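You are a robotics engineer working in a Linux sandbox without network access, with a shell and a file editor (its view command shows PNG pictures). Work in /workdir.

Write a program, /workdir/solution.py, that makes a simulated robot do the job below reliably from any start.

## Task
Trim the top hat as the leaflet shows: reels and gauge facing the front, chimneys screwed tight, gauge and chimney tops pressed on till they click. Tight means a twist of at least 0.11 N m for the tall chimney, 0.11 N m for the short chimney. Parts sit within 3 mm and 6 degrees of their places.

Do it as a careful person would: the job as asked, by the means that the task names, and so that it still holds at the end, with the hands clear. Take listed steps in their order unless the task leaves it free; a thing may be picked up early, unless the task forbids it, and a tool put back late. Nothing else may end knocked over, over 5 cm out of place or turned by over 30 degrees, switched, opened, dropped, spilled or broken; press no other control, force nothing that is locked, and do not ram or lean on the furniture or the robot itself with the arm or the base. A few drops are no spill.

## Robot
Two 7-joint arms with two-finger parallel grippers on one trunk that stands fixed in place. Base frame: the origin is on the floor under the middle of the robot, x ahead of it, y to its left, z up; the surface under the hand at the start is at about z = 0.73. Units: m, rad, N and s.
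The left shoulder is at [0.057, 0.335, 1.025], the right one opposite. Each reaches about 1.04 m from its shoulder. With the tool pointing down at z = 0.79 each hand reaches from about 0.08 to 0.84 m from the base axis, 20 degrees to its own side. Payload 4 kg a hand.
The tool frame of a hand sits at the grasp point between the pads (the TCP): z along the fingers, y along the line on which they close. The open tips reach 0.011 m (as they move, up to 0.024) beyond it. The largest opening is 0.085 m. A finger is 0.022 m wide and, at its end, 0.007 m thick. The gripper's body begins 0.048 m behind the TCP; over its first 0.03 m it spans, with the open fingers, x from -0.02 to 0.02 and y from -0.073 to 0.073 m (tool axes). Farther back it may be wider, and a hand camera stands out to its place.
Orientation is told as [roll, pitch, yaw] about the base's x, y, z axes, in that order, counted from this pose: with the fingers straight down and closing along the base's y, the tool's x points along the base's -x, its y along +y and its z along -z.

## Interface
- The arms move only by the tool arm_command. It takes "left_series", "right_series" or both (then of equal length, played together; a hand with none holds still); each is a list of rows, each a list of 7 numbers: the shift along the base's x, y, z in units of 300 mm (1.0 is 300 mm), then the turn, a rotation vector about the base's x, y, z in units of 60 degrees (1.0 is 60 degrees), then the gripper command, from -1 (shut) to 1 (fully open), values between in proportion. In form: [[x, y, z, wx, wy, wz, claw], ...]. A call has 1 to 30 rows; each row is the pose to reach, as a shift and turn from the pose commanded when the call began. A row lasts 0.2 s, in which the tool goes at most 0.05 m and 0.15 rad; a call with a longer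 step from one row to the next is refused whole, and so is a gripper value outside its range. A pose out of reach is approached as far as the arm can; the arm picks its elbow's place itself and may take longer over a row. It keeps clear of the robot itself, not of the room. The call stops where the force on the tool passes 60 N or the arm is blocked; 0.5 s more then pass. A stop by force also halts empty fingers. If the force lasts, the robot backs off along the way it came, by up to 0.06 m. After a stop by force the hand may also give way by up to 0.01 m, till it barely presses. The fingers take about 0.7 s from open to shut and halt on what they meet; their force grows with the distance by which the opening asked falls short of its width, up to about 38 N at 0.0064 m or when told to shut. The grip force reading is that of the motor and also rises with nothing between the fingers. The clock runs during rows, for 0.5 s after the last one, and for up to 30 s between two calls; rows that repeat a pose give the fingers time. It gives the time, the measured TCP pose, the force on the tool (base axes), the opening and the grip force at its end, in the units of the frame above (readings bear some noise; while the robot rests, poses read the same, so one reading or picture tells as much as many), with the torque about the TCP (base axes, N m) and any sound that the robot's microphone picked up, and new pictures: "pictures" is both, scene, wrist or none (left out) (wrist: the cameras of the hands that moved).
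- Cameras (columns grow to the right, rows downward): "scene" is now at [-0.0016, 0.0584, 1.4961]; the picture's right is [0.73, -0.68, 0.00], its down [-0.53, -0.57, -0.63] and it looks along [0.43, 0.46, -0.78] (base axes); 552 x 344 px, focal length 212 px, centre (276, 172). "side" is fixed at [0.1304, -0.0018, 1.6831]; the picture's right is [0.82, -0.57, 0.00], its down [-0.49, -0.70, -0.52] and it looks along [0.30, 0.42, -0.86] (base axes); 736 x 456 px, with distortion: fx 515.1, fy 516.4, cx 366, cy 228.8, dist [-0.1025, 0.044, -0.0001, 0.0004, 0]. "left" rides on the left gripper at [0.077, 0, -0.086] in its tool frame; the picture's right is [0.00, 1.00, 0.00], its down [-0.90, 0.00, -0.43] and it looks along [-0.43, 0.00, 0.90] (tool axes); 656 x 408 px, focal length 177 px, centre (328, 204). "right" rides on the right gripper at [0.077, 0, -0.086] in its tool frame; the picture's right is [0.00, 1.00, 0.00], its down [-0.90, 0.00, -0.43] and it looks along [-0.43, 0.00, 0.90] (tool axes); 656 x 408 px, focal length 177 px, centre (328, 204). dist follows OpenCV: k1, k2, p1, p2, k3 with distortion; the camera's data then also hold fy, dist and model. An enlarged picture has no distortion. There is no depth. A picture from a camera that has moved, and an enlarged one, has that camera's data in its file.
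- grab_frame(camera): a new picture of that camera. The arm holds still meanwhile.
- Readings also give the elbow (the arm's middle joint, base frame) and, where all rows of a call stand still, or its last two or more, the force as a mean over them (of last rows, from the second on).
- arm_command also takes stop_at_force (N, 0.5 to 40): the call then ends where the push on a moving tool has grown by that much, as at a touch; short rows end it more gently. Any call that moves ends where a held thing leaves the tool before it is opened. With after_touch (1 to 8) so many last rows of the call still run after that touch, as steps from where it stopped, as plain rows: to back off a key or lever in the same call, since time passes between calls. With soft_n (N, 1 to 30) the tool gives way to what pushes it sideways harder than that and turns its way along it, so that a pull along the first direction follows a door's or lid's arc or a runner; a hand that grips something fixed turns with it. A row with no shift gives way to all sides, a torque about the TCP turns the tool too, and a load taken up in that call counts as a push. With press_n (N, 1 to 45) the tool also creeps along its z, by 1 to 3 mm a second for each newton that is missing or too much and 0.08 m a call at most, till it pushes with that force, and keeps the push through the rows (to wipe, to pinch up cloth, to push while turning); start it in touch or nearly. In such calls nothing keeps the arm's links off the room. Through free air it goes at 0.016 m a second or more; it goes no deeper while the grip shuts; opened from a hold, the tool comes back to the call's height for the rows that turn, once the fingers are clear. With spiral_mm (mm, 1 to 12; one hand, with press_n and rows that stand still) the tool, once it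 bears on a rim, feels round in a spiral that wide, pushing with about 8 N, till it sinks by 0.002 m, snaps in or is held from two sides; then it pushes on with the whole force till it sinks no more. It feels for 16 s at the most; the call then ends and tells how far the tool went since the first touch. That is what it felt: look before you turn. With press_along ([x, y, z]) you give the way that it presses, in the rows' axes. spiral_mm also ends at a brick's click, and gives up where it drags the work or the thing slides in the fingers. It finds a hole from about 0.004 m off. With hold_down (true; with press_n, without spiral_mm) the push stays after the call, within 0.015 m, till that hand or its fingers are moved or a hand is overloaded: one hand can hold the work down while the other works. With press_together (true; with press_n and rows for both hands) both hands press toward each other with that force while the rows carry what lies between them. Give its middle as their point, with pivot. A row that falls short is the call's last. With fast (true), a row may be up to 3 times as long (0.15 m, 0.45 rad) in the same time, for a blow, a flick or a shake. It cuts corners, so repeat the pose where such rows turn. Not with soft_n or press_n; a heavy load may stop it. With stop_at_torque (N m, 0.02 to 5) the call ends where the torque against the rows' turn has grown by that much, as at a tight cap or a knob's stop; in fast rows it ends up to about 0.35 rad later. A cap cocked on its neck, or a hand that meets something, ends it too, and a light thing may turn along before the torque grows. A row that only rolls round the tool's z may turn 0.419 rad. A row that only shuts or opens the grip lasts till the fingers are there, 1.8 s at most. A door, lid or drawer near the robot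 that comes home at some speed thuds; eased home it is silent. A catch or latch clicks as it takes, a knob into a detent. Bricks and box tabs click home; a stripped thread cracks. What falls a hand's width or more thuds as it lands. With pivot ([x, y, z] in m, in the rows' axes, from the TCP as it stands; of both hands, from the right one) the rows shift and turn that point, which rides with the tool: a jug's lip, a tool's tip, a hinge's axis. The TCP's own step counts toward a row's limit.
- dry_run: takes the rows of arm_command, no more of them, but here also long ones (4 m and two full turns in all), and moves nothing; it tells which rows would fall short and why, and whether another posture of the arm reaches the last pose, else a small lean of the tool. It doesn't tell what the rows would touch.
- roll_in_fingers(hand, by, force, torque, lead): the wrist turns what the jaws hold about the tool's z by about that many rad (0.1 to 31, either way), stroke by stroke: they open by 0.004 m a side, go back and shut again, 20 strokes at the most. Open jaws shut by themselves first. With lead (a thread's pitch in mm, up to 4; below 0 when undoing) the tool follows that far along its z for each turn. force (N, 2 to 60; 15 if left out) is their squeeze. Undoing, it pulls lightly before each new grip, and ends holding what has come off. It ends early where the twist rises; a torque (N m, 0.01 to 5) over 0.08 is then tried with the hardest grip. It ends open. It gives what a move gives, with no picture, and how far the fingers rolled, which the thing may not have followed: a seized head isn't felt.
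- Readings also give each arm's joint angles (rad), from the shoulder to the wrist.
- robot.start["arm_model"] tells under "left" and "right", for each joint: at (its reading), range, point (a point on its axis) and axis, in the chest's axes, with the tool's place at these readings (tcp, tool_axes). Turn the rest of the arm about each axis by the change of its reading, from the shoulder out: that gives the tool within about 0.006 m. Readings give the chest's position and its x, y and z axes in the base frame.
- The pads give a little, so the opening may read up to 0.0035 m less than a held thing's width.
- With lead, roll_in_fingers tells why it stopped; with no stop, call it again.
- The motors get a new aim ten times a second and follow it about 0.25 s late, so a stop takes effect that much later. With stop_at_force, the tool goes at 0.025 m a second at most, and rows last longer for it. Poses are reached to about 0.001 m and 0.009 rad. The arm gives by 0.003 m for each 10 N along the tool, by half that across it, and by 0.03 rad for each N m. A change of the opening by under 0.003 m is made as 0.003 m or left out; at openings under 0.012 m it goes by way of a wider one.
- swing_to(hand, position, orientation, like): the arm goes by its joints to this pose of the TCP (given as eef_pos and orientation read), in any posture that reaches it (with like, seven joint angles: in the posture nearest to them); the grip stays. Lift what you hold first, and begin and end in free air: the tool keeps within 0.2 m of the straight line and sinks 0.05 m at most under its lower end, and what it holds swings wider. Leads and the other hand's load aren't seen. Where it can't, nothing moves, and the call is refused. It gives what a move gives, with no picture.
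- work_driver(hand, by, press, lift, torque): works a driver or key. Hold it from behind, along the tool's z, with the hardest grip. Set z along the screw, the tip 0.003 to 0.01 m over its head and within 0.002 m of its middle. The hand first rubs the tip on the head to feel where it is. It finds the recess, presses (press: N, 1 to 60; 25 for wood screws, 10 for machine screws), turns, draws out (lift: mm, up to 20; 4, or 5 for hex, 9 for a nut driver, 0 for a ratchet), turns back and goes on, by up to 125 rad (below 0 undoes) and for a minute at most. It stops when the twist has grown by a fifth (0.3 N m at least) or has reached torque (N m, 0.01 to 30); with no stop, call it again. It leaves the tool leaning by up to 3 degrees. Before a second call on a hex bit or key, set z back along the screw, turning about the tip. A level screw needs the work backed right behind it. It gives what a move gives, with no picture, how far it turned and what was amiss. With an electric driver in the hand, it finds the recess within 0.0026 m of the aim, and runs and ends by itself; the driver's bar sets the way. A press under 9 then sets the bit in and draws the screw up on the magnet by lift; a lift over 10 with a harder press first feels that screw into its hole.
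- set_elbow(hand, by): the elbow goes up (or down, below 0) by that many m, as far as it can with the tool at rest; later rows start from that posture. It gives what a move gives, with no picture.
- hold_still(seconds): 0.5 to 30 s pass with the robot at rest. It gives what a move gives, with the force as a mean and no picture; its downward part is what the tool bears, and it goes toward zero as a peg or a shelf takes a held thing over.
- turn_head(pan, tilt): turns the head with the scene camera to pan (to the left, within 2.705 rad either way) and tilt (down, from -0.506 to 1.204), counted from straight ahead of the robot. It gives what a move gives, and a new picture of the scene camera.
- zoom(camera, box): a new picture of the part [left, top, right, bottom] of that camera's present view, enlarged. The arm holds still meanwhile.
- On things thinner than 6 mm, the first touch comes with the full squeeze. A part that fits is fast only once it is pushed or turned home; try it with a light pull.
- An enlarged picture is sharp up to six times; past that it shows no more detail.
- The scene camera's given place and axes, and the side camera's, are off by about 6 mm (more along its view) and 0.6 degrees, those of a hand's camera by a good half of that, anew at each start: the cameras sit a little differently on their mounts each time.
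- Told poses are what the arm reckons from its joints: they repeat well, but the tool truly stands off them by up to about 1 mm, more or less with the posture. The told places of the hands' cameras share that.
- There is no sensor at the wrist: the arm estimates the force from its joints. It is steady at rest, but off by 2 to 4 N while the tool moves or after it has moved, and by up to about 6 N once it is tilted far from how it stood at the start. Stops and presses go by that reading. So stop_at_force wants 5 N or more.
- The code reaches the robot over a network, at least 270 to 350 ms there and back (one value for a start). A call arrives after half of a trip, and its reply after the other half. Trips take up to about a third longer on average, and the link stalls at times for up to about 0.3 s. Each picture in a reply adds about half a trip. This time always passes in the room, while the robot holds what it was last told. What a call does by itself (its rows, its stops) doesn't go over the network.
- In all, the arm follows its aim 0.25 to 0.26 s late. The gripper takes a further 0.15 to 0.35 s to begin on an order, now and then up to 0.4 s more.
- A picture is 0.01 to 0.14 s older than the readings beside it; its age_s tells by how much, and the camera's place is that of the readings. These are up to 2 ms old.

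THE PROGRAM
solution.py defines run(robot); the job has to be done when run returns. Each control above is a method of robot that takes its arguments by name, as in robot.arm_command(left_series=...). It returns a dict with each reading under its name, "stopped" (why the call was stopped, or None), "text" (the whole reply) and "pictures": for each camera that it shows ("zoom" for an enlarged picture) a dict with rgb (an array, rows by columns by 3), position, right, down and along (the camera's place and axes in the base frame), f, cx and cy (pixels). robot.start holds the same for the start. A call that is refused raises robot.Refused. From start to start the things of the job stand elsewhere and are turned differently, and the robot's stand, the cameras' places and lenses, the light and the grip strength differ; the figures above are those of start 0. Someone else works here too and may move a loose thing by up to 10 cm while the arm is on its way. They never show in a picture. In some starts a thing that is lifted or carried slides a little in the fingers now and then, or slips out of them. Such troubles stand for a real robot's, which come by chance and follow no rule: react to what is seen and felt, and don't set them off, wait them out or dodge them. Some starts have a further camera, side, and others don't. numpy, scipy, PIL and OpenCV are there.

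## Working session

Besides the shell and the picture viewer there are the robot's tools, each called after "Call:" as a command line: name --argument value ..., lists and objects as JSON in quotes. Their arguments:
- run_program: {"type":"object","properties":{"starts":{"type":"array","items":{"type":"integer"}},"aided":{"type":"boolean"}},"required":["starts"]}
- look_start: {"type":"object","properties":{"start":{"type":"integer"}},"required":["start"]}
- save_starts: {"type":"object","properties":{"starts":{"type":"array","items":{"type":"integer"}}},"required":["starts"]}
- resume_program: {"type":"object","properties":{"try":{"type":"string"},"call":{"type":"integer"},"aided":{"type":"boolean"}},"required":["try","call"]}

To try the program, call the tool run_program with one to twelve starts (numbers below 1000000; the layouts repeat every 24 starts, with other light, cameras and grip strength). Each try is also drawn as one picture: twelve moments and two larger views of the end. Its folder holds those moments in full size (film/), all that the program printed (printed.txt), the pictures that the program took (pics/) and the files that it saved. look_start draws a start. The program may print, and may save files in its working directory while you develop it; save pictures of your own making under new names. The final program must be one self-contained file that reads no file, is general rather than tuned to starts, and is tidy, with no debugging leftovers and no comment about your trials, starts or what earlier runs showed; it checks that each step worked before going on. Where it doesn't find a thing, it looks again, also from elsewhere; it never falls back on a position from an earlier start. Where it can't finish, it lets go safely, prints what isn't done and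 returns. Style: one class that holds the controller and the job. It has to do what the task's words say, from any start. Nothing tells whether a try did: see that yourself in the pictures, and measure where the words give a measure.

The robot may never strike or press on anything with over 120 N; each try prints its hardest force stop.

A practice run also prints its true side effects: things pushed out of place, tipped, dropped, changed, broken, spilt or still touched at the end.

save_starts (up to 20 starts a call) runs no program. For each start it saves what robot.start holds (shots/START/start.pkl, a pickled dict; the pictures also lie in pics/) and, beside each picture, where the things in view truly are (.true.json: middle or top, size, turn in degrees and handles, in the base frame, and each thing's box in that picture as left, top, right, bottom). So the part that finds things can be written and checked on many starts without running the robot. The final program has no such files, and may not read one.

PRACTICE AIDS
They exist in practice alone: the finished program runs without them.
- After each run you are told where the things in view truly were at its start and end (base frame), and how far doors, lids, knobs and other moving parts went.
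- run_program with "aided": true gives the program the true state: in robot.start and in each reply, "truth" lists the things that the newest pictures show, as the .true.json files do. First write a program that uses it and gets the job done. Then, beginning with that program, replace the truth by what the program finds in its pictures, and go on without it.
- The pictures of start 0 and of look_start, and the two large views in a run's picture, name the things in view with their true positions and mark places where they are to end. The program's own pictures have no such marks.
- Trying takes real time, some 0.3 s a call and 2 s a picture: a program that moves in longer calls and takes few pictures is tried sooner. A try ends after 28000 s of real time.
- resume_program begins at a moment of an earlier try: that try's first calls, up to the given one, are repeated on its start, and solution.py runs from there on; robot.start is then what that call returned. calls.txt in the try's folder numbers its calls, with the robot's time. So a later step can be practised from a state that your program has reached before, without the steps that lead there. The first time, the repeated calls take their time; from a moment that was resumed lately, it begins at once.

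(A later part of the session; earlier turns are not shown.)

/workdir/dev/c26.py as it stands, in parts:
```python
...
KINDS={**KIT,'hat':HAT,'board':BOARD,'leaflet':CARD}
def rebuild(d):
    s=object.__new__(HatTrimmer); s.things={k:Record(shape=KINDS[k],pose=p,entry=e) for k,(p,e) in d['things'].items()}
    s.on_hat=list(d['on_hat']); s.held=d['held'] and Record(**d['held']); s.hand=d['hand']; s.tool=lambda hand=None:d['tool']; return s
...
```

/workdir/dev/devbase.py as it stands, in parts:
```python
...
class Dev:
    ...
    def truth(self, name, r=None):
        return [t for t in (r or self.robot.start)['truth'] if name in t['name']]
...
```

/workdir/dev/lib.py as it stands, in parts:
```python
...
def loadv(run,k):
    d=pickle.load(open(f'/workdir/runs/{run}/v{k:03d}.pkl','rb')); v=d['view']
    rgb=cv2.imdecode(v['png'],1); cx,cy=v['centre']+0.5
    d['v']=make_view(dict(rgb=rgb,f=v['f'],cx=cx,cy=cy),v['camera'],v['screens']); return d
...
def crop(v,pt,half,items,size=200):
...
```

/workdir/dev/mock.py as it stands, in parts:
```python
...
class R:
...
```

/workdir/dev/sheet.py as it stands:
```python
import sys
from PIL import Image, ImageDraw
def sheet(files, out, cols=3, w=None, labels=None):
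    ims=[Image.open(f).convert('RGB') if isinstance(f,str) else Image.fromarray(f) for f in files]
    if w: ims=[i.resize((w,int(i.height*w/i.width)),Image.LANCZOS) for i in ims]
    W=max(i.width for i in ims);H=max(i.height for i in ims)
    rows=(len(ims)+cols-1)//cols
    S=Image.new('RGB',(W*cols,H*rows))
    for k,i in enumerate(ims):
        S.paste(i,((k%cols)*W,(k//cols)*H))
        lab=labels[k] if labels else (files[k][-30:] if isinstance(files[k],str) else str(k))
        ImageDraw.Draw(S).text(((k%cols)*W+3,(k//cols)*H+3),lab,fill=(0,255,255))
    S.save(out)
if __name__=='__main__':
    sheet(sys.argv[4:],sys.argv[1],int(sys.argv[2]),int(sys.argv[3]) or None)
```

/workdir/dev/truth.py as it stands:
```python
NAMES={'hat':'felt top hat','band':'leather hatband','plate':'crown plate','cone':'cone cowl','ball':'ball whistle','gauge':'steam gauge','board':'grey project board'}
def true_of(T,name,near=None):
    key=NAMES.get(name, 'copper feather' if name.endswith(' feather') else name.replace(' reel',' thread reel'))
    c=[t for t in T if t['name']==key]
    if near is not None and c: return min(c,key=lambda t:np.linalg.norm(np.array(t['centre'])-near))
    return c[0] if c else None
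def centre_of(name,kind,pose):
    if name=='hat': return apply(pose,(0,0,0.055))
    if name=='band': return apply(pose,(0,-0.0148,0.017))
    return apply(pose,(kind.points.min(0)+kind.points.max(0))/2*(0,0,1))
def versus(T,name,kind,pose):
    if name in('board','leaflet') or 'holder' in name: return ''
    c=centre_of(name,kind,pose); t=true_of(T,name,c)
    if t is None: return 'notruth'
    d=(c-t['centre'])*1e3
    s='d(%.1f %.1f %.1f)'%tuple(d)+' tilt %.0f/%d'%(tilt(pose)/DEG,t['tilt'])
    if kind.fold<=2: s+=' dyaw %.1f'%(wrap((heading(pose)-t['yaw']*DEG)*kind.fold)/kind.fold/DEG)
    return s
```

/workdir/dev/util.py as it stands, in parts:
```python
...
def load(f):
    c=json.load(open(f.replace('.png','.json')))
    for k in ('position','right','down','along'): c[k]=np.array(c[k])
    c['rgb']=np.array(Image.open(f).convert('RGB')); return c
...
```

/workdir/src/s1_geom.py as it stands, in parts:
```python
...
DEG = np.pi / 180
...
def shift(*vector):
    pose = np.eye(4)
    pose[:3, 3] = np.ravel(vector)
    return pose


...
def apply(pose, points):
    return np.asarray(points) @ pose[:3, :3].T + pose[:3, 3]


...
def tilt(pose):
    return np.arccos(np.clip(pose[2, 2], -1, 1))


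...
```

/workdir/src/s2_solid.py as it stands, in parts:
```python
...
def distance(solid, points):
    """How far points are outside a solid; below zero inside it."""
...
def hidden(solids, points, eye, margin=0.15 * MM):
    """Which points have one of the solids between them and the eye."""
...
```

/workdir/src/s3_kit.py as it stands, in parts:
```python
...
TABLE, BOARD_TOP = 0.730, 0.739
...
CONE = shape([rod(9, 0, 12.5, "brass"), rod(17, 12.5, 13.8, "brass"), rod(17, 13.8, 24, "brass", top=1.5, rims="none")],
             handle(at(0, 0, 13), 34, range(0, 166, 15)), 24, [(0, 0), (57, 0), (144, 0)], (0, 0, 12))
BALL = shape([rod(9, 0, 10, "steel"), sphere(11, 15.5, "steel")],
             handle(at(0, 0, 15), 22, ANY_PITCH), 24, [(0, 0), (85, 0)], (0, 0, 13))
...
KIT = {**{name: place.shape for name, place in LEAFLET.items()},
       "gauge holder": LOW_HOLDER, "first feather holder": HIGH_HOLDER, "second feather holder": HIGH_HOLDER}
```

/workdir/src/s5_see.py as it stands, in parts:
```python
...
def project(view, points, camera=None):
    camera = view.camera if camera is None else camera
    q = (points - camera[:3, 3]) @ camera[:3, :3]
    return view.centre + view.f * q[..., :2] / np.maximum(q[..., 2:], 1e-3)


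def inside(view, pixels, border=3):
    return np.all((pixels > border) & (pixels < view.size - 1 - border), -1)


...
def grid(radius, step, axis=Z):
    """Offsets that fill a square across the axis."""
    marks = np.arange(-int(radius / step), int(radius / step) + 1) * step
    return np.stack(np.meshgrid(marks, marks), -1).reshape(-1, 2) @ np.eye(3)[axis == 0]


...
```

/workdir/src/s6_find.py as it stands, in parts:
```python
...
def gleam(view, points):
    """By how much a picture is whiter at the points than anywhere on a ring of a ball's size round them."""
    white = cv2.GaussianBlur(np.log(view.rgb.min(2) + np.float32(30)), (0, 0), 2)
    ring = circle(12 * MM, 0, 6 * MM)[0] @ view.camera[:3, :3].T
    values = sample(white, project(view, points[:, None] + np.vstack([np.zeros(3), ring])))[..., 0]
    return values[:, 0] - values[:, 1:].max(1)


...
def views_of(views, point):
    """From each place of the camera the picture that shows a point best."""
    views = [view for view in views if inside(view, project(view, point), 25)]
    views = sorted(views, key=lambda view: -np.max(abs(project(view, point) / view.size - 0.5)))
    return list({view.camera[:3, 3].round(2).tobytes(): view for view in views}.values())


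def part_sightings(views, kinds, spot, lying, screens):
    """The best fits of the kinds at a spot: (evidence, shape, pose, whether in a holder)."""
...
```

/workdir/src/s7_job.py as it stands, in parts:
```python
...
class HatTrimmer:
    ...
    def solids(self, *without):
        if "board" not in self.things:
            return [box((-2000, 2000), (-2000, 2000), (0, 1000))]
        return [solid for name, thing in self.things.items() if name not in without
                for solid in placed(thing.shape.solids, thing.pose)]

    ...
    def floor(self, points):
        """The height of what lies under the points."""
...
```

```bash
cd /workdir; cat dev/h5.py | head -50; cat > dev/c30.py <<'E'
exec(open('/workdir/dev/lib.py').read()); exec(open('/workdir/dev/truth.py').read())
ims=[];lab=[]
for run,name,half in (('038_start0','copper feather',0.075),('038_start6','cone cowl',0.035),('038_start11','ball whistle',0.035)):
    N=len(glob.glob('runs/%s/v*.pkl'%run)); D=[loadv(run,k) for k in range(6,N+1)]
    T=[t for t in D[-1]['allT'] if t['name']==name]; print(run,T)
    c=np.mean([t['centre'] for t in T],0); n=0
    for k,d in enumerate(D,6):
        v=d['v']
        if inside(v,project(v,c),10) and n<8:
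            ims.append(crop(v,c,half,[],200)); lab.append('%s %d %.2fmm'%(run[-2:],k,1e3*np.linalg.norm(c-v.camera[:3,3])/v.f)); n+=1
    while len(ims)%8: ims.append(0*ims[0]); lab.append('')
sheet(ims,'dev/a.png',8,None,lab)
E
OMP_NUM_THREADS=1 python3 dev/c30.py
```

```text
exec(open('/workdir/dev/lib.py').read()); exec(open('/workdir/dev/truth.py').read())
RUN={1:'020_start1',3:'020_start3',4:'019_start4',5:'020_start5',6:'019_start6',9:'020_start9',11:'019_start11'}
def true_things(T):
    out=[]
    for t in T:
        nm=[k for k in LEAFLET if true_of([t],k)]
        if nm and t['tilt']<1:
            k=LEAFLET[nm[0]].shape; p=flat_pose(*t['centre'][:2],t['foot_top_z'][0],t['yaw']*DEG)
            out.append((nm[0],k,p@at(0,14.8) if nm[0]=='band' else p))
    return out
if __name__=='__main__':
  for n,run in RUN.items():
    RR=rounds(run); T=loadv(run,RR[-1][1])['allT']; st=pickle.load(open(f'shots/{n}/start.pkl','rb'))
    TT=true_things(T); solids=[s for nm,k,p in TT if any(k is q for q in(REEL,PLATE,SHORT,TALL)) for s in placed(k.solids,p)]
    D=[loadv(run,i) for a,z,h in RR[:1]+RR[3:4] for i in range(a,z+1)]; D=[d for d in D if d['hand']==D[0]['hand']]
    D=[d for d in D if inside(d['v'],seen_edges(d['v'],solids,np.eye(4),4)[1],45).sum()>80]
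    m=D[0]['mount']
    x,sh=fit_edges([d['v'] for d in D],solids,lambda x:(shift(x[6:]),[d['tool']@nudge(m,x[:6]) for d in D]),[4*MM]*3+[.5*DEG]*3+[.7*MM]*3,reaches=(9,6,4,2.5,1.5,1.5,1.5))
    print(n,D[0]['hand'],len(D),'share %.2f'%sh,'mount err',np.round(x[:3]*1e3,1),np.round(x[3:6]/DEG,2),'world',np.round(x[6:]*1e3,1))
038_start0 [{'name': 'copper feather', 'centre': [0.577, 0.247, 0.8], 'size': [0.026, 0.014, 0.122], 'yaw': -92.0, 'tilt': 3, 'foot_top_z': [0.738, 0.862]}, {'name': 'copper feather', 'centre': [0.575, 0.185, 0.8], 'size': [0.026, 0.014, 0.122], 'yaw': -90.0, 'tilt': 0, 'foot_top_z': [0.739, 0.861]}]
038_start6 [{'name': 'cone cowl', 'centre': [0.265, 0.148, 0.744], 'size': [0.034, 0.034, 0.024], 'yaw': -86.0, 'tilt': 58, 'foot_top_z': [0.72, 0.769]}]
038_start11 [{'name': 'ball whistle', 'centre': [0.669, 0.298, 0.743], 'size': [0.022, 0.022, 0.026], 'yaw': -79.0, 'tilt': 0, 'foot_top_z': [0.73, 0.756]}]
```

View /workdir/dev/a.png

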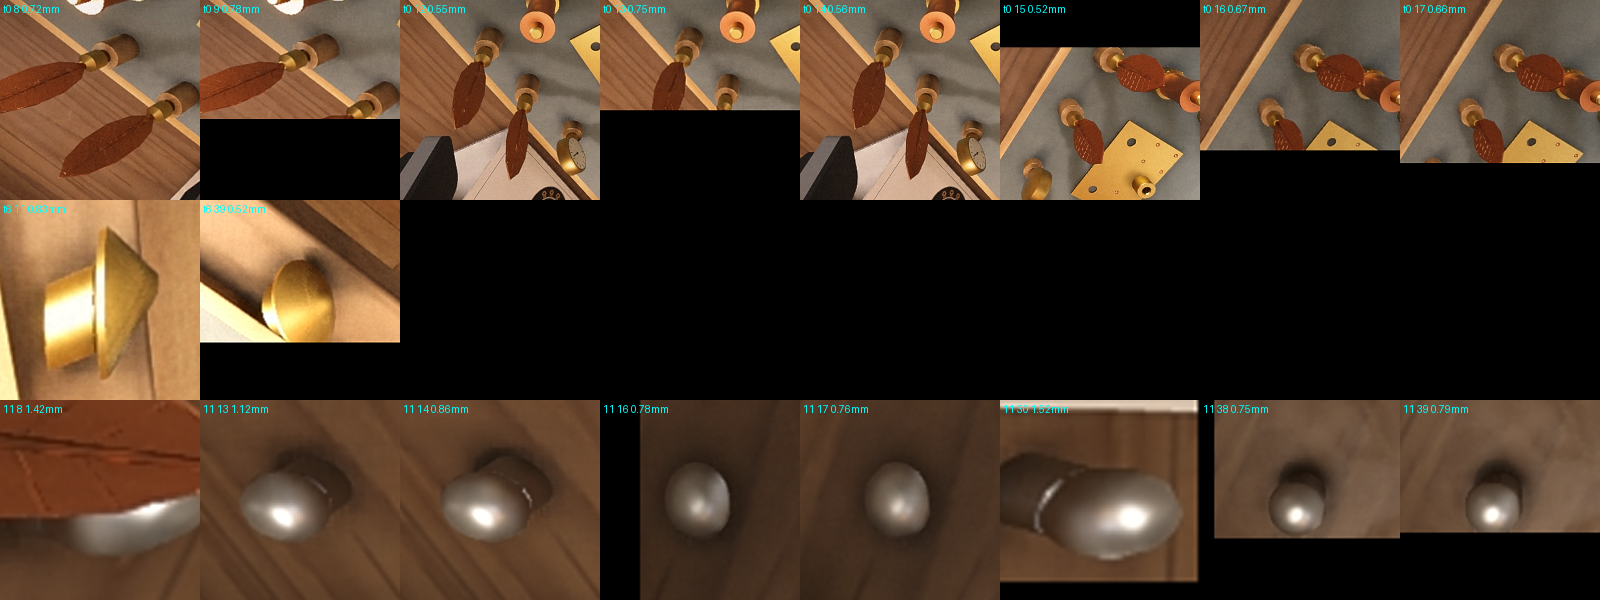

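```bash
cd /workdir; ls shots shots/0 shots/0/pics; cat dev/mock.py | head -70; python3 - <<'E'
import json,glob,numpy as np
for n in range(12):
    T={}
    for f in glob.glob(f'shots/{n}/pics/*.true.json'):
        j=json.load(open(f)); j=j if isinstance(j,list) else j.get('things',j)
        for t in j: T[(t['name'],round(t['centre'][0],2),round(t['centre'][1],2))]=t
    T=list(T.values()); h=[t for t in T if t['name']=='felt top hat'][0]; a=np.radians(h['yaw']); R=np.array([[np.cos(a),np.sin(a)],[-np.sin(a),np.cos(a)]])
    print(n,'hat',h['centre'][:2],h['yaw'],' '.join('%s(%d,%d%s)'%(t['name'].replace('thread reel','').replace('copper ','')[:5].strip(),*(R@(np.array(t['centre'][:2])-h['centre'][:2])*1e3),'' if t['tilt']==0 else ' t%d'%t['tilt']) for t in T if t is not h))
E
```

```text
shots:
0
1
10
11
2
3
4
5
6
7
8
9

shots/0:
pics
start.pkl

shots/0/pics:
000_left.json
000_left.png
000_left.true.json
000_right.json
000_right.png
000_right.true.json
000_scene.json
000_scene.png
000_scene.true.json
000_side.json
000_side.png
000_side.true.json
exec(open('/workdir/dev/lib.py').read()); exec(open('/workdir/dev/truth.py').read())
class R:
    class Refused(Exception): pass
CARDAT={0:(1,185),1:(-8,185),2:(3,176),3:(14,194),4:(-16,189),5:(13,186),6:(9,170),7:(-6,179),8:(7,176),9:(-54,192),10:(-25,200),11:(8,185)}
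def from_truth(t,kind,name):
    c=np.array(t['centre'])
    if t['tilt']<15:
        p=flat_pose(*c[:2],t['foot_top_z'][0] if t['tilt']<1 else 0.739,t['yaw']*DEG)
        return p@at(0,14.8)@at(0,0,0,BYAW) if name=='band' else p
    rest=min(kind.rests,key=lambda r:abs(tilt(r)/DEG-t['tilt']))
    return flat_pose(*c[:2],0.73 if c[2]<0.745 and name=='cone' else 0.739,t['yaw']*DEG+YAW)@rest
class Mock(HatTrimmer):
    def __init__(s,n):
        r=R(); r.start=pickle.load(open(f'shots/{n}/start.pkl','rb')); super().__init__(r); s.reply=dict(r.start); s.clock=0; s.pics=0; s.log=[]; s.n=n
        s.T=[]
        for f in glob.glob(f'shots/{n}/pics/*.true.json'):
            T=json.load(open(f)); T=T if isinstance(T,list) else T['things']
            s.T+=[t for t in T if not any(t['centre']==o['centre'] for o in s.T)]
        s.want=0
    def call(s,name,**a):
        if name=='arm_command':
            rows=np.array(a[s.hand+'_series']); T0=s.tool(); prev=T0
            for r in rows:
                T=nudge(T0,np.r_[r[:3]*0.3,r[3:6]*60*DEG]); d,w=difference(prev,T); prev=T
                assert np.linalg.norm(d)<0.05 and np.linalg.norm(w)<0.15,(d,w)
                st=arm_state(s.hand,T)
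                if (st[0]>0.733 or st[0]<0.24 or st[1]>2.1 or abs(st[2])>2.95) and not(s.log and s.log[-1][0]=='!'): s.log.append('!reach%s'%np.round(st,3))
            s.clock+=0.2*len(rows)+0.85
            s.reply[s.hand+'_eef_pos']=T[:3,3]; s.reply[s.hand+'_orientation']=Rotation.from_matrix((T@FINGERS_DOWN)[:3,:3]).as_euler('xyz')
            s.reply[s.hand+'_gripper_width']=s.opening[s.hand] or s.want
            j=[0]*7; j[6]=arm_state(s.hand,T)[2]*(1 if s.hand=='left' else -1); j[1]=1; s.reply[s.hand+'_joint angles']=j; s.reply['text']='click'
        return s.reply
    def swivel(s): return SWIVEL
    def well_posed(s): return True
    def working_pose(s):
        t0=time.time(); p=super().working_pose(); d,w=difference(s.home,p); s.log.append('hat %.0f %.0f %.0fs'%(np.linalg.norm(d)*1e3,w[2]/DEG,time.time()-t0)); return p
    def picture(s,*a): s.pics+=1; return Record()
    def locate(s,*a,**k): return True
    def look_in_hand(s): s.pics+=1
    def take_hold(s,name,hand,grasp,width): s.want=width; return super().take_hold(name,hand,grasp,width)
    def twist(s,axis): return .2*(list(s.turns.values())[-1]>3.1 and not s.opening[s.hand])
    def press(s,name):
        s.snapped=True; super().press(name); s.log.append('press:%s %.0f'%(s.hand[0],np.arccos(min(1,-s.tool()[2,2]))/DEG))
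    def check(s,name):
        s.on_hat.append(name); s.pics+=1
        if LEAFLET[name].joint=='screw': s.turns[name]=0.; s.things[name].pose=raised(s.things[name].pose,THREAD)
        if name==STOP: raise SystemExit
    def get_ready(s):
        t=true_of(s.T,'hat'); H=flat_pose(*t['centre'][:2],BOARD_TOP,t['yaw']*DEG); top=apply(H,0.09*Z)
        s.use(s.nearest_hand(top)); s.view_from(top+0.12*s.toward_arm(top)+0.3*Z,top)
        s.note('hat',HAT,H); s.note('board',BOARD,H); s.note('leaflet',CARD,H@at(*CARDAT.get(s.n,(0,185)),-9))
        s.calibrated=[h for h in SHOULDERS if h==s.hand or np.linalg.norm(H[:2,3]-SHOULDERS[h][:2])<0.87]
        F=[t for t in s.T if 'feather' in t['name']]
        for name,p in LEAFLET.items():
            t=F.pop() if 'feather' in name else true_of(s.T,name)
            s.note(name,p.shape,from_truth(t,p.shape,name))
            if p.shape.holder and t['tilt']<5:
                s.things[name].entry=p.shape.holder.solids[0].z[1]; s.note(s.missing(p.shape.holder)[0],p.shape.holder,s.things[name].pose)
        if 'gauge holder' not in s.things: s.note('gauge holder',LOW_HOLDER,H@at(180,120))
    def plan(s,name):
        t0=time.time(); m=super().plan(name); lean=lambda T:np.arccos(min(1,-T[2,2]))/DEG; P=s.things[name].pose@m.grasp
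        s.log.append('%s:%s %.0f/%.0f%s%s%s'%(name[:3]+name[-1],m.hand[0],lean(P),lean(m.goal),'v'*bool(min(P[2,0],m.goal[2,0])<-0.1),'' if m.place is LEAFLET[name] else '(stop w%.0f)'%(m.width*1e3),' %.0fs'%(time.time()-t0) if time.time()-t0>1.5 else '')); return m
    def strokes(s,name):
        t0=time.time(); r=super().strokes(name); s.log.append('screw:%s %.0f sw%.0f %.0fs'%(r[0][0],np.arccos(min(1,-r[1][2,2]))/DEG,r[3]/DEG,time.time()-t0)); return r
YAW=0; BYAW=0; STOP=None
def mock(n):
    m=Mock(n); t0=time.time()
    try: m.run()
    except Trouble as e: m.log.append('FAIL '+str(e))
    except SystemExit: pass
0 hat [0.45, 0.5] -90.0 leath(-374,0) red(269,-144) yello(150,-125) green(329,-120) blue(200,-142) purpl(305,-65) feath(255,124) feath(315,124) crown(224,25) tall(325,59) cone(386,30) short(325,-5) ball(-21,-184) steam(180,119) grey(0,0)
1 hat [0.431, 0.545] -90.0 leath(-370,6) red(277,-139) yello(150,-125) green(330,-120) blue(210,-125) purpl(305,-65) feath(254,125) feath(314,125) crown(205,25) tall(325,59) cone(394,-55) short(332,6 t91) ball(397,7) steam(179,120) grey(0,0)
2 hat [0.742, 0.106] -135.0 leath(-302,1) red(279,-120) yello(149,-124) green(330,-119) blue(209,-124) purpl(311,-54) feath(254,125) feath(314,125) crown(224,26) tall(324,60) cone(382,-61) short(324,-4) ball(230,-190) steam(179,120)
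3 hat [0.731, -0.027] -135.0 leath(-357,61) red(269,-127) yello(149,-126) green(329,-123) blue(209,-127) purpl(289,-72) feath(255,123) feath(316,122) crown(430,9) tall(325,57) cone(326,272) short(325,-7) ball(415,-91) steam(181,118)
4 hat [0.788, 0.091] -135.0 leath(-322,4) red(270,-123) yello(150,-123) green(320,-106) blue(210,-123) purpl(315,-60) feath(253,126) feath(313,127) crown(224,27) tall(323,62) cone(412,11) short(324,-2) ball(357,-50) steam(178,121)
5 hat [0.75, 0.055] -136.0 leath(-319,11) red(270,-124) yello(149,-125) green(329,-119) blue(210,-125) purpl(304,-64) feath(254,125) feath(314,125) crown(330,214 t5) tall(324,60) cone(403,-36) short(324,-4) ball(199,0) steam(179,119)
6 hat [0.45, 0.5] -90.0 leath(-320,-18) red(270,-125) yello(150,-125) green(329,-120) blue(210,-125) purpl(305,-65) feath(255,124) feath(315,124) crown(224,25) tall(325,59) cone(352,-185 t58) short(325,-5) ball(265,-189) steam(180,119) grey(0,0)
7 hat [0.4, 0.55] -90.0 leath(-322,-66) red(270,-125) yello(150,-125) green(315,-130) blue(210,-125) purpl(318,-55) feath(255,124) feath(315,124) crown(414,58) tall(325,59) cone(260,-178) short(325,-5) ball(340,197) steam(180,119) grey(0,0)
8 hat [0.742, 0.035] -135.0 leath(-306,-62) red(269,-125) yello(149,-125) green(329,-120) blue(209,-124) purpl(304,-65) feath(254,124) feath(314,125) crown(413,-111) tall(324,60) cone(22,-178) short(335,-14 t91) ball(214,-190) steam(179,120)
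9 hat [0.437, 0.493] -90.0 leath(-275,14) red(270,-125) yello(149,-125) green(331,-109) blue(210,-125) purpl(305,-65) feath(255,125) feath(315,125) crown(224,26) tall(324,59) cone(205,282) short(324,-5) ball(397,-52) steam(180,120) grey(0,0)
10 hat [0.757, 0.004] -135.0 leath(-296,-18) red(270,-123) yello(149,-124) green(330,-118) blue(210,-124) purpl(291,-56) feath(254,125) feath(314,126) crown(304,202 t6) tall(324,61) cone(376,37) short(324,-3) ball(391,-29) steam(178,120) grey(0,0)
11 hat [0.39, 0.605] -89.0 leath(-359,12) red(268,-126) yello(148,-125) green(328,-121) blue(208,-125) purpl(303,-66) feath(255,123) feath(315,123) crown(224,25) tall(325,58) cone(392,-48) short(335,8 t91) ball(311,273) steam(202,100 t90) top h(9,278)
```

```bash
cd /workdir; cat > dev/c31.py <<'E'
exec(open('/workdir/dev/c26.py').read().split("if __name__")[0])
run,a,b,name=sys.argv[1],int(sys.argv[2]),int(sys.argv[3]),sys.argv[4]
D=[loadv(run,k) for k in range(a,b+1)]; V=[d['v'] for d in D]
N=len(glob.glob('runs/%s/v*.pkl'%run)); last=loadv(run,N); s=rebuild(last); s.mistakes=[]; kind=KIT[name]
for n in list(s.things):
    if KINDS[n] is kind or (kind.holder and KINDS[n] is kind.holder): del s.things[n]
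T=[t for t in last['allT'] if true_of([t],name)]
spots=[np.array([*t['centre'][:2],BOARD_TOP]) for t in T]
points=np.unique(np.round(np.concatenate([spot+grid(0.15,0.004) for spot in spots])/0.004),axis=0)*0.004
points[:,2]=s.floor(points); points=points[np.min([distance(solid,points+0.012*Z) for solid in s.solids('board')],0)>0.005]
print(T)
for finder in (busy_spots,gleaming_spots):
    M=finder(V,points,s.solids('board'),8); print(finder.__name__,[np.round((m-spots[0])[:2]*1e3).astype(int).tolist() for m in M])
    for m in M:
        if min(np.linalg.norm(m-p) for p in spots)<0.03:
            for lying in (False,True):
                for sh,k,p,st in part_sightings(V,[kind],m,lying,s.solids('board')): print('  ',np.round((m-spots[0])*1e3),lying,'%.2f'%sh,versus(T,name,k,p),len(views_of(V,m)))
for p in spots:
    p=p.copy(); p[2]=s.floor(p[None])[0]
    for lying in (False,True):
        for sh,k,q,st in part_sightings(V,[kind],p,lying,s.solids('board')): print(' at truth',lying,'%.2f'%sh,versus(T,name,k,q),len(views_of(V,p)))
    if kind is BALL: print([ (round(float(gleam(v,apply(shift(p),kind.mark+0.6*(kind.points-kind.mark))).max()),2), round(float(gleam(v,p[None]+0.023*Z)[0]),2)) for v in V if inside(v,project(v,p),5)])
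E
export OMP_NUM_THREADS=1; python3 dev/c31.py 038_start11 6 17 ball; python3 dev/c31.py 038_start11 36 39 ball; python3 dev/c31.py 038_start6 6 17 cone;  python3 dev/c31.py 038_start0 6 17 'left feather'; python3 dev/c31.py 038_start0 18 19 'left feather'; python3 dev/c31.py 038_start0 20 21 'left feather'
```

```text
[{'name': 'ball whistle', 'centre': [0.669, 0.298, 0.743], 'size': [0.022, 0.022, 0.026], 'yaw': -79.0, 'tilt': 0, 'foot_top_z': [0.73, 0.756]}]
busy_spots [[3, 6], [-1, -14], [-17, 6], [-93, 86], [-121, -106], [23, -2], [-77, 70], [-149, -126]]
   [ 3.  6. -9.] False 0.79 d(1.8 -0.1 0.3) tilt 0/0 3
   [ 3.  6. -9.] True 0.48 d(3.3 1.2 -2.2) tilt 85/0 3
   [ -1. -14.  -9.] False 0.25 d(0.6 -1.8 0.2) tilt 0/0 3
   [ -1. -14.  -9.] True 0.39 d(3.7 -5.6 -1.4) tilt 85/0 3
   [-17.   6.  -9.] False 0.46 d(-6.5 -0.1 0.3) tilt 0/0 3
   [-17.   6.  -9.] True -0.08 d(-9.2 5.5 -1.3) tilt 85/0 3
   [23. -2. -9.] False 0.00 d(18.9 6.6 0.2) tilt 0/0 3
   [23. -2. -9.] True -0.08 d(15.9 -1.2 -0.9) tilt 85/0 3
gleaming_spots [[-5, -2], [-141, -106], [-149, 14], [-29, 94], [-97, 78], [-137, -26], [-13, -50], [-113, -106]]
   [-5. -2. -9.] False 0.25 d(1.0 0.0 0.2) tilt 0/0 3
   [-5. -2. -9.] True 0.17 d(2.8 1.9 -1.3) tilt 85/0 3
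 at truth False 0.79 d(1.7 -0.2 0.3) tilt 0/0 3
 at truth True 0.46 d(3.2 1.4 -1.8) tilt 85/0 3
[(0.49, 0.29), (0.88, 1.01), (0.93, 1.01), (0.81, 0.5), (0.84, 0.52)]
[{'name': 'ball whistle', 'centre': [0.669, 0.298, 0.743], 'size': [0.022, 0.022, 0.026], 'yaw': -79.0, 'tilt': 0, 'foot_top_z': [0.73, 0.756]}]
busy_spots [[-1, 6], [-5, -14], [-117, -122], [15, -10], [-133, -134], [-125, -106], [-149, -122], [-41, -42]]
   [ -5. -14.  -9.] False -0.10 d(0.5 -9.7 0.3) tilt 0/0 1
   [ -5. -14.  -9.] True 0.38 d(2.8 -3.5 -0.7) tilt 85/0 1
   [ 15. -10.  -9.] False -0.10 d(5.1 -9.6 0.3) tilt 0/0 1
   [ 15. -10.  -9.] True -0.18 d(8.5 -10.1 -1.3) tilt 85/0 1
gleaming_spots [[-1, -2], [-137, -114], [-109, -114], [7, -30]]
[(0.91, 0.72), (0.96, 0.74)]
[{'name': 'cone cowl', 'centre': [0.265, 0.148, 0.744], 'size': [0.034, 0.034, 0.024], 'yaw': -86.0, 'tilt': 58, 'foot_top_z': [0.72, 0.769]}]
busy_spots [[11, 8], [-1, -12], [19, -16], [-5, 20], [-13, 104], [47, 100], [39, 52], [107, 60]]
   [11.  8. -9.] False 0.32 d(-1.4 1.4 -2.0) tilt 0/58 2
   [11.  8. -9.] True 0.34 d(1.7 4.2 -2.3) tilt 144/58 2
   [11.  8. -9.] True 0.38 d(0.4 3.1 -0.3) tilt 58/58 2
   [ -1. -12.  -9.] False 0.18 d(-2.8 0.3 -2.0) tilt 0/58 1
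   [ -1. -12.  -9.] True 0.16 d(5.7 1.7 -2.6) tilt 144/58 1
   [ -1. -12.  -9.] True 0.26 d(6.6 -0.9 0.3) tilt 57/58 1
   [ 19. -16.   0.] False 0.13 d(1.5 -1.2 7.1) tilt 0/58 1
   [ 19. -16.   0.] True 0.17 d(12.4 0.7 6.5) tilt 145/58 1
   [ 19. -16.   0.] True 0.40 d(4.4 0.3 9.1) tilt 57/58 1
   [-5. 20. -9.] False 0.17 d(5.9 33.6 -2.0) tilt 0/58 2
   [-5. 20. -9.] True 0.16 d(5.7 1.7 -2.6) tilt 144/58 2
   [-5. 20. -9.] True 0.44 d(-0.3 1.9 0.1) tilt 57/58 2
gleaming_spots [[11, 0], [35, 124], [115, -72], [27, 144], [143, -72], [75, 64], [55, -52], [-33, 104]]
   [11.  0. -9.] False 0.18 d(-2.8 0.3 -2.0) tilt 0/58 2
   [11.  0. -9.] True 0.24 d(7.3 -0.4 -2.6) tilt 144/58 2
   [11.  0. -9.] True 0.26 d(6.6 -0.9 0.3) tilt 57/58 2
 at truth False 0.18 d(-2.8 0.2 -2.0) tilt 0/58 1
 at truth True 0.45 d(-0.0 1.4 0.2) tilt 57/58 1
 at truth True 0.20 d(7.1 -1.7 -2.7) tilt 144/58 1
[{'name': 'copper feather', 'centre': [0.577, 0.247, 0.8], 'size': [0.026, 0.014, 0.122], 'yaw': -92.0, 'tilt': 3, 'foot_top_z': [0.738, 0.862]}, {'name': 'copper feather', 'centre': [0.575, 0.185, 0.8], 'size': [0.026, 0.014, 0.122], 'yaw': -90.0, 'tilt': 0, 'foot_top_z': [0.739, 0.861]}]
busy_spots [[-1, -3], [-1, -63], [19, -59], [-17, 9], [-21, -59], [19, 1], [55, 149], [19, -167]]
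   [-1. -3. -0.] False 0.50 d(-1.7 -1.7 0.0) tilt 0/3 dyaw 0.7 3
   [-1. -3. -0.] True 0.16 d(-5.3 31.1 -56.0) tilt 92/3 dyaw -43.2 3
   [ -1. -63.  -0.] False 0.54 d(2.5 0.5 0.0) tilt 0/0 dyaw -2.2 3
   [ 19. -59.  -0.] False 0.52 d(2.5 0.5 0.0) tilt 0/0 dyaw -3.5 3
   [-17.   9.  -0.] False 0.51 d(-1.7 -1.7 0.0) tilt 0/3 dyaw 2.6 3
   [-17.   9.  -0.] True 0.16 d(-43.4 14.0 -55.9) tilt 91/3 dyaw -73.6 3
   [-21. -59.  -0.] False 0.48 d(2.2 0.5 0.0) tilt 0/0 dyaw 9.7 3
   [19.  1. -0.] False 0.36 d(1.0 -2.4 -0.0) tilt 0/3 dyaw -22.9 3
   [19.  1. -0.] True 0.16 d(-5.3 31.1 -56.0) tilt 92/3 dyaw -43.2 3
gleaming_spots [[-125, -27], [-89, 117], [-25, -151], [-137, -171], [-37, -71], [19, -71], [-77, -171], [-137, -11]]
   [ 19. -71.  -0.] False 0.53 d(2.5 0.5 0.0) tilt 0/0 dyaw -3.4 3
   [ 19. -71.  -0.] True 0.21 d(38.7 -41.4 -52.2) tilt 90/0 dyaw -89.3 3
 at truth False 0.51 d(-1.8 -1.7 0.0) tilt 0/3 dyaw 3.6 3
 at truth True 0.16 d(-5.3 31.0 -56.1) tilt 92/3 dyaw -43.3 3
 at truth False 0.54 d(2.5 0.5 0.0) tilt 0/0 dyaw -2.2 3
[{'name': 'copper feather', 'centre': [0.577, 0.247, 0.8], 'size': [0.026, 0.014, 0.122], 'yaw': -92.0, 'tilt': 3, 'foot_top_z': [0.738, 0.862]}, {'name': 'copper feather', 'centre': [0.575, 0.185, 0.8], 'size': [0.026, 0.014, 0.122], 'yaw': -90.0, 'tilt': 0, 'foot_top_z': [0.739, 0.861]}]
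busy_spots [[-5, 1], [-1, -59], [-5, -79], [-5, -39], [-1, -19], [-9, 21], [-101, -111], [63, 33]]
   [-5.  1. -0.] False 0.41 d(-2.9 -2.7 -0.0) tilt 0/3 dyaw 15.5 2
   [-5.  1. -0.] True 0.20 d(16.0 -17.8 -52.3) tilt 89/3 dyaw -75.5 2
   [ -1. -59.  -0.] False 0.48 d(-1.0 -1.1 -0.0) tilt 0/0 dyaw 3.5 2
   [ -1. -59.  -0.] True 0.15 d(17.4 -22.3 -56.5) tilt 92/0 dyaw -88.7 2
   [ -5. -79.  -0.] False 0.48 d(-1.0 -1.1 -0.0) tilt 0/0 dyaw 3.5 2
   [ -5. -79.  -0.] True 0.15 d(17.4 -22.3 -56.5) tilt 92/0 dyaw -88.7 2
   [ -5. -39.  -0.] False 0.24 d(-0.7 8.2 -0.0) tilt 0/0 dyaw -2.9 2
   [ -5. -39.  -0.] True 0.15 d(17.4 -22.3 -56.5) tilt 92/0 dyaw -88.7 2
   [ -1. -19.  -0.] False 0.41 d(-2.5 -2.6 -0.0) tilt 0/3 dyaw 2.9 2
   [ -1. -19.  -0.] True 0.15 d(19.8 9.6 -56.9) tilt 92/0 dyaw -75.5 2
   [-9. 21. -0.] False 0.52 d(-0.2 1.3 -0.0) tilt 0/3 dyaw -88.0 1
   [-9. 21. -0.] True 0.08 d(6.2 17.4 -53.6) tilt 90/3 dyaw 77.0 1
gleaming_spots [[-149, -63], [-117, -103], [-69, -23], [99, -87]]
 at truth False 0.42 d(-2.4 -2.8 -0.0) tilt 0/3 dyaw 2.8 2
 at truth True 0.20 d(16.0 -17.7 -52.4) tilt 89/3 dyaw -75.4 2
 at truth False 0.49 d(0.6 1.6 0.0) tilt 0/0 dyaw -3.0 2
 at truth True 0.15 d(17.8 -21.3 -55.3) tilt 91/0 dyaw 88.8 2
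[{'name': 'copper feather', 'centre': [0.577, 0.247, 0.8], 'size': [0.026, 0.014, 0.122], 'yaw': -92.0, 'tilt': 3, 'foot_top_z': [0.738, 0.862]}, {'name': 'copper feather', 'centre': [0.575, 0.185, 0.8], 'size': [0.026, 0.014, 0.122], 'yaw': -90.0, 'tilt': 0, 'foot_top_z': [0.739, 0.861]}]
busy_spots [[-1, 1], [-1, -63], [-1, -43], [3, -83], [-13, 17], [-5, -19], [19, -71], [-141, -47]]
   [-1.  1. -0.] False 0.42 d(-0.9 -1.5 0.0) tilt 0/3 dyaw -4.4 2
   [-1.  1. -0.] True 0.12 d(-32.9 0.1 -56.6) tilt 92/3 dyaw -56.8 2
   [ -1. -63.  -0.] False 0.64 d(1.0 0.3 0.0) tilt 0/0 dyaw 3.9 2
   [ -1. -63.  -0.] True 0.24 d(21.5 -23.8 -53.3) tilt 90/0 dyaw -89.1 2
   [ -1. -43.  -0.] False 0.63 d(0.9 0.4 0.0) tilt 0/0 dyaw 9.1 2
   [ -1. -43.  -0.] True 0.15 d(-0.7 -10.3 -52.9) tilt 89/3 dyaw -57.5 2
   [  3. -83.  -0.] False 0.23 d(2.6 -5.4 -0.0) tilt 0/0 dyaw 13.2 1
   [  3. -83.  -0.] True 0.23 d(22.0 -26.5 -55.6) tilt 91/0 dyaw -89.3 1
   [-13.  17.  -0.] False 0.34 d(1.3 2.6 -0.0) tilt 0/3 dyaw -2.0 2
   [-13.  17.  -0.] True 0.15 d(15.1 63.7 -51.9) tilt 89/3 dyaw 77.0 2
   [ -5. -19.  -0.] False 0.39 d(-1.3 -1.0 0.0) tilt 0/3 dyaw -56.5 2
   [ -5. -19.  -0.] True 0.15 d(-0.7 -10.3 -52.9) tilt 89/3 dyaw -57.5 2
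   [ 19. -71.  -0.] False 0.18 d(6.9 -14.5 -0.0) tilt 0/0 dyaw 8.6 1
   [ 19. -71.  -0.] True 0.14 d(24.6 -27.6 -56.3) tilt 92/3 dyaw -88.1 1
gleaming_spots [[-149, -63], [27, -67], [-17, 89], [-113, -83], [-9, -67], [-65, -3], [31, -39], [-125, -27]]
   [ 27. -67.  -0.] False 0.17 d(23.0 3.1 -0.0) tilt 0/0 dyaw 17.5 1
   [ 27. -67.  -0.] True 0.17 d(51.3 8.0 -53.9) tilt 90/0 dyaw -89.8 1
   [ -9. -67.  -0.] False 0.64 d(1.0 0.3 0.0) tilt 0/0 dyaw 3.9 2
   [ -9. -67.  -0.] True 0.19 d(0.8 -0.9 -54.5) tilt 90/0 dyaw -74.3 2
 at truth False 0.43 d(-0.8 -0.4 -0.0) tilt 0/3 dyaw -8.6 2
 at truth True 0.12 d(-32.5 0.3 -57.1) tilt 92/3 dyaw -56.3 2
 at truth False 0.63 d(0.9 0.3 0.0) tilt 0/0 dyaw 3.9 2
 at truth True 0.24 d(21.9 -25.7 -54.6) tilt 90/0 dyaw -89.4 2
```

```bash
cd /workdir; cat > dev/c32.py <<'E'
import pickle,glob,numpy as np,os
for run in sorted(glob.glob('runs/03[2678]_start*')+glob.glob('runs/02[0-7]_start*')):
    out=[];last=None
    for f in sorted(glob.glob(run+'/v*.pkl')):
        d=pickle.load(open(f,'rb'))
        if 'allT' not in d: break
        F=sorted([(t['centre'][1],t['tilt'],t['yaw'],t['centre'][0]) for t in d['truth'] if 'feather' in t['name']])
        if len(F)==2 and F!=last: out.append('%s:%s'%(f[-7:-4],[(t[1],int(t[2])) for t in F])); last=F
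    print(run[5:],*out[:6])
E
python3 dev/c32.py
```

```text
020_start1 001:[(0, -90), (0, -90)]
020_start3 001:[(0, -135), (0, -135)]
020_start5 001:[(0, -136), (0, -136)]
020_start9 001:[(0, -90), (0, -90)]
021_start9
022_start0 001:[(0, -90), (0, -90)]
022_start10 001:[(0, -135), (0, -135)]
022_start11 001:[(0, -89), (0, -89)]
022_start2 001:[(0, -135), (0, -135)]
022_start4 001:[(0, -135), (0, -135)]
022_start7 001:[(0, -90), (0, -90)]
022_start8 001:[(0, -135), (0, -135)]
022_start9 001:[(0, -90), (0, -90)]
023_start0 001:[(0, -90), (0, -90)]
023_start2 001:[(0, -135), (0, -135)]
023_start6 001:[(0, -90), (0, -90)]
023_start7 001:[(0, -90), (0, -90)]
024_start6 023:[(0, -90), (0, -90)]
025_start6 023:[(0, -90), (0, -90)]
026_start6 023:[(0, -90), (0, -90)]
027_start0 001:[(0, -90), (0, -90)]
027_start2 001:[(0, -135), (0, -135)]
027_start6 001:[(0, -90), (0, -90)] 019:[(0, -90), (0, -91)]
027_start7 001:[(0, -90), (0, -90)]
032_start0 001:[(0, -90), (0, -90)]
032_start1 001:[(0, -90), (0, -90)]
032_start2 001:[(0, -135), (0, -135)] 082:[(0, -135), (0, -135)] 084:[(0, -135), (0, -135)]
032_start7 001:[(0, -90), (0, -90)]
036_start1 082:[(0, -90), (0, -90)]
037_start2 064:[(0, -135), (0, -135)] 077:[(0, -135), (0, -135)]
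038_start0 001:[(0, -90), (0, -90)] 019:[(0, -90), (3, -92)]
038_start11 001:[(0, -89), (0, -89)]
038_start6 001:[(0, -90), (0, -90)] 019:[(0, -90), (3, -92)]
038_start9 001:[(0, -90), (0, -90)] 042:[(0, -90), (0, -94)] 043:[(0, -90), (0, 38)] 045:[(0, -90), (0, 39)] 047:[(0, -88), (0, 39)] 048:[(0, 39), (0, -37)]
```

```bash
cd /workdir; cat > dev/c33.py <<'E'
exec(open('/workdir/dev/c26.py').read().split("if __name__")[0])
ims=[];lab=[]
for run in ['038_start6','027_start6','023_start6','019_start6','032_start2','037_start2','036_start1']:
    n=0
    for f in sorted(glob.glob('runs/%s/v*.pkl'%run)):
        k=int(f[-7:-4]); d=pickle.load(open(f,'rb')); t=true_of(d['truth'],'cone')
        if not t: continue
        d=loadv(run,k); v=d['v']; c=np.array(t['centre']); res=1e3*np.linalg.norm(c-v.camera[:3,3])/v.f
        if not inside(v,project(v,c),30) or res>(0.7 if t['tilt'] else 0.33) or n>=4 or c[2]>0.76: continue
        if hidden(v.screens,c[None],v.camera[:3,3])[0]: continue
        p=np.array([*c[:2],0.73 if t['tilt'] else t['foot_top_z'][0]])
        S=part_sightings([v],[CONE],p,t['tilt']>5,[])
        S=[x for x in S if abs(tilt(x[2])/DEG-t['tilt'])<20]
        if not S: continue
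        sh,_,pose,_=max(S,key=lambda x:x[0]); ims.append(crop(v,c,0.022,[(CONE.solids,pose)],300)); lab.append('%s %d %.2f'%(run[:3],k,sh+.1)); n+=1
sheet(ims[:15],'dev/a.png',5,None,lab)
E
OMP_NUM_THREADS=1 python3 dev/c33.py
```

```text
(no output)
```

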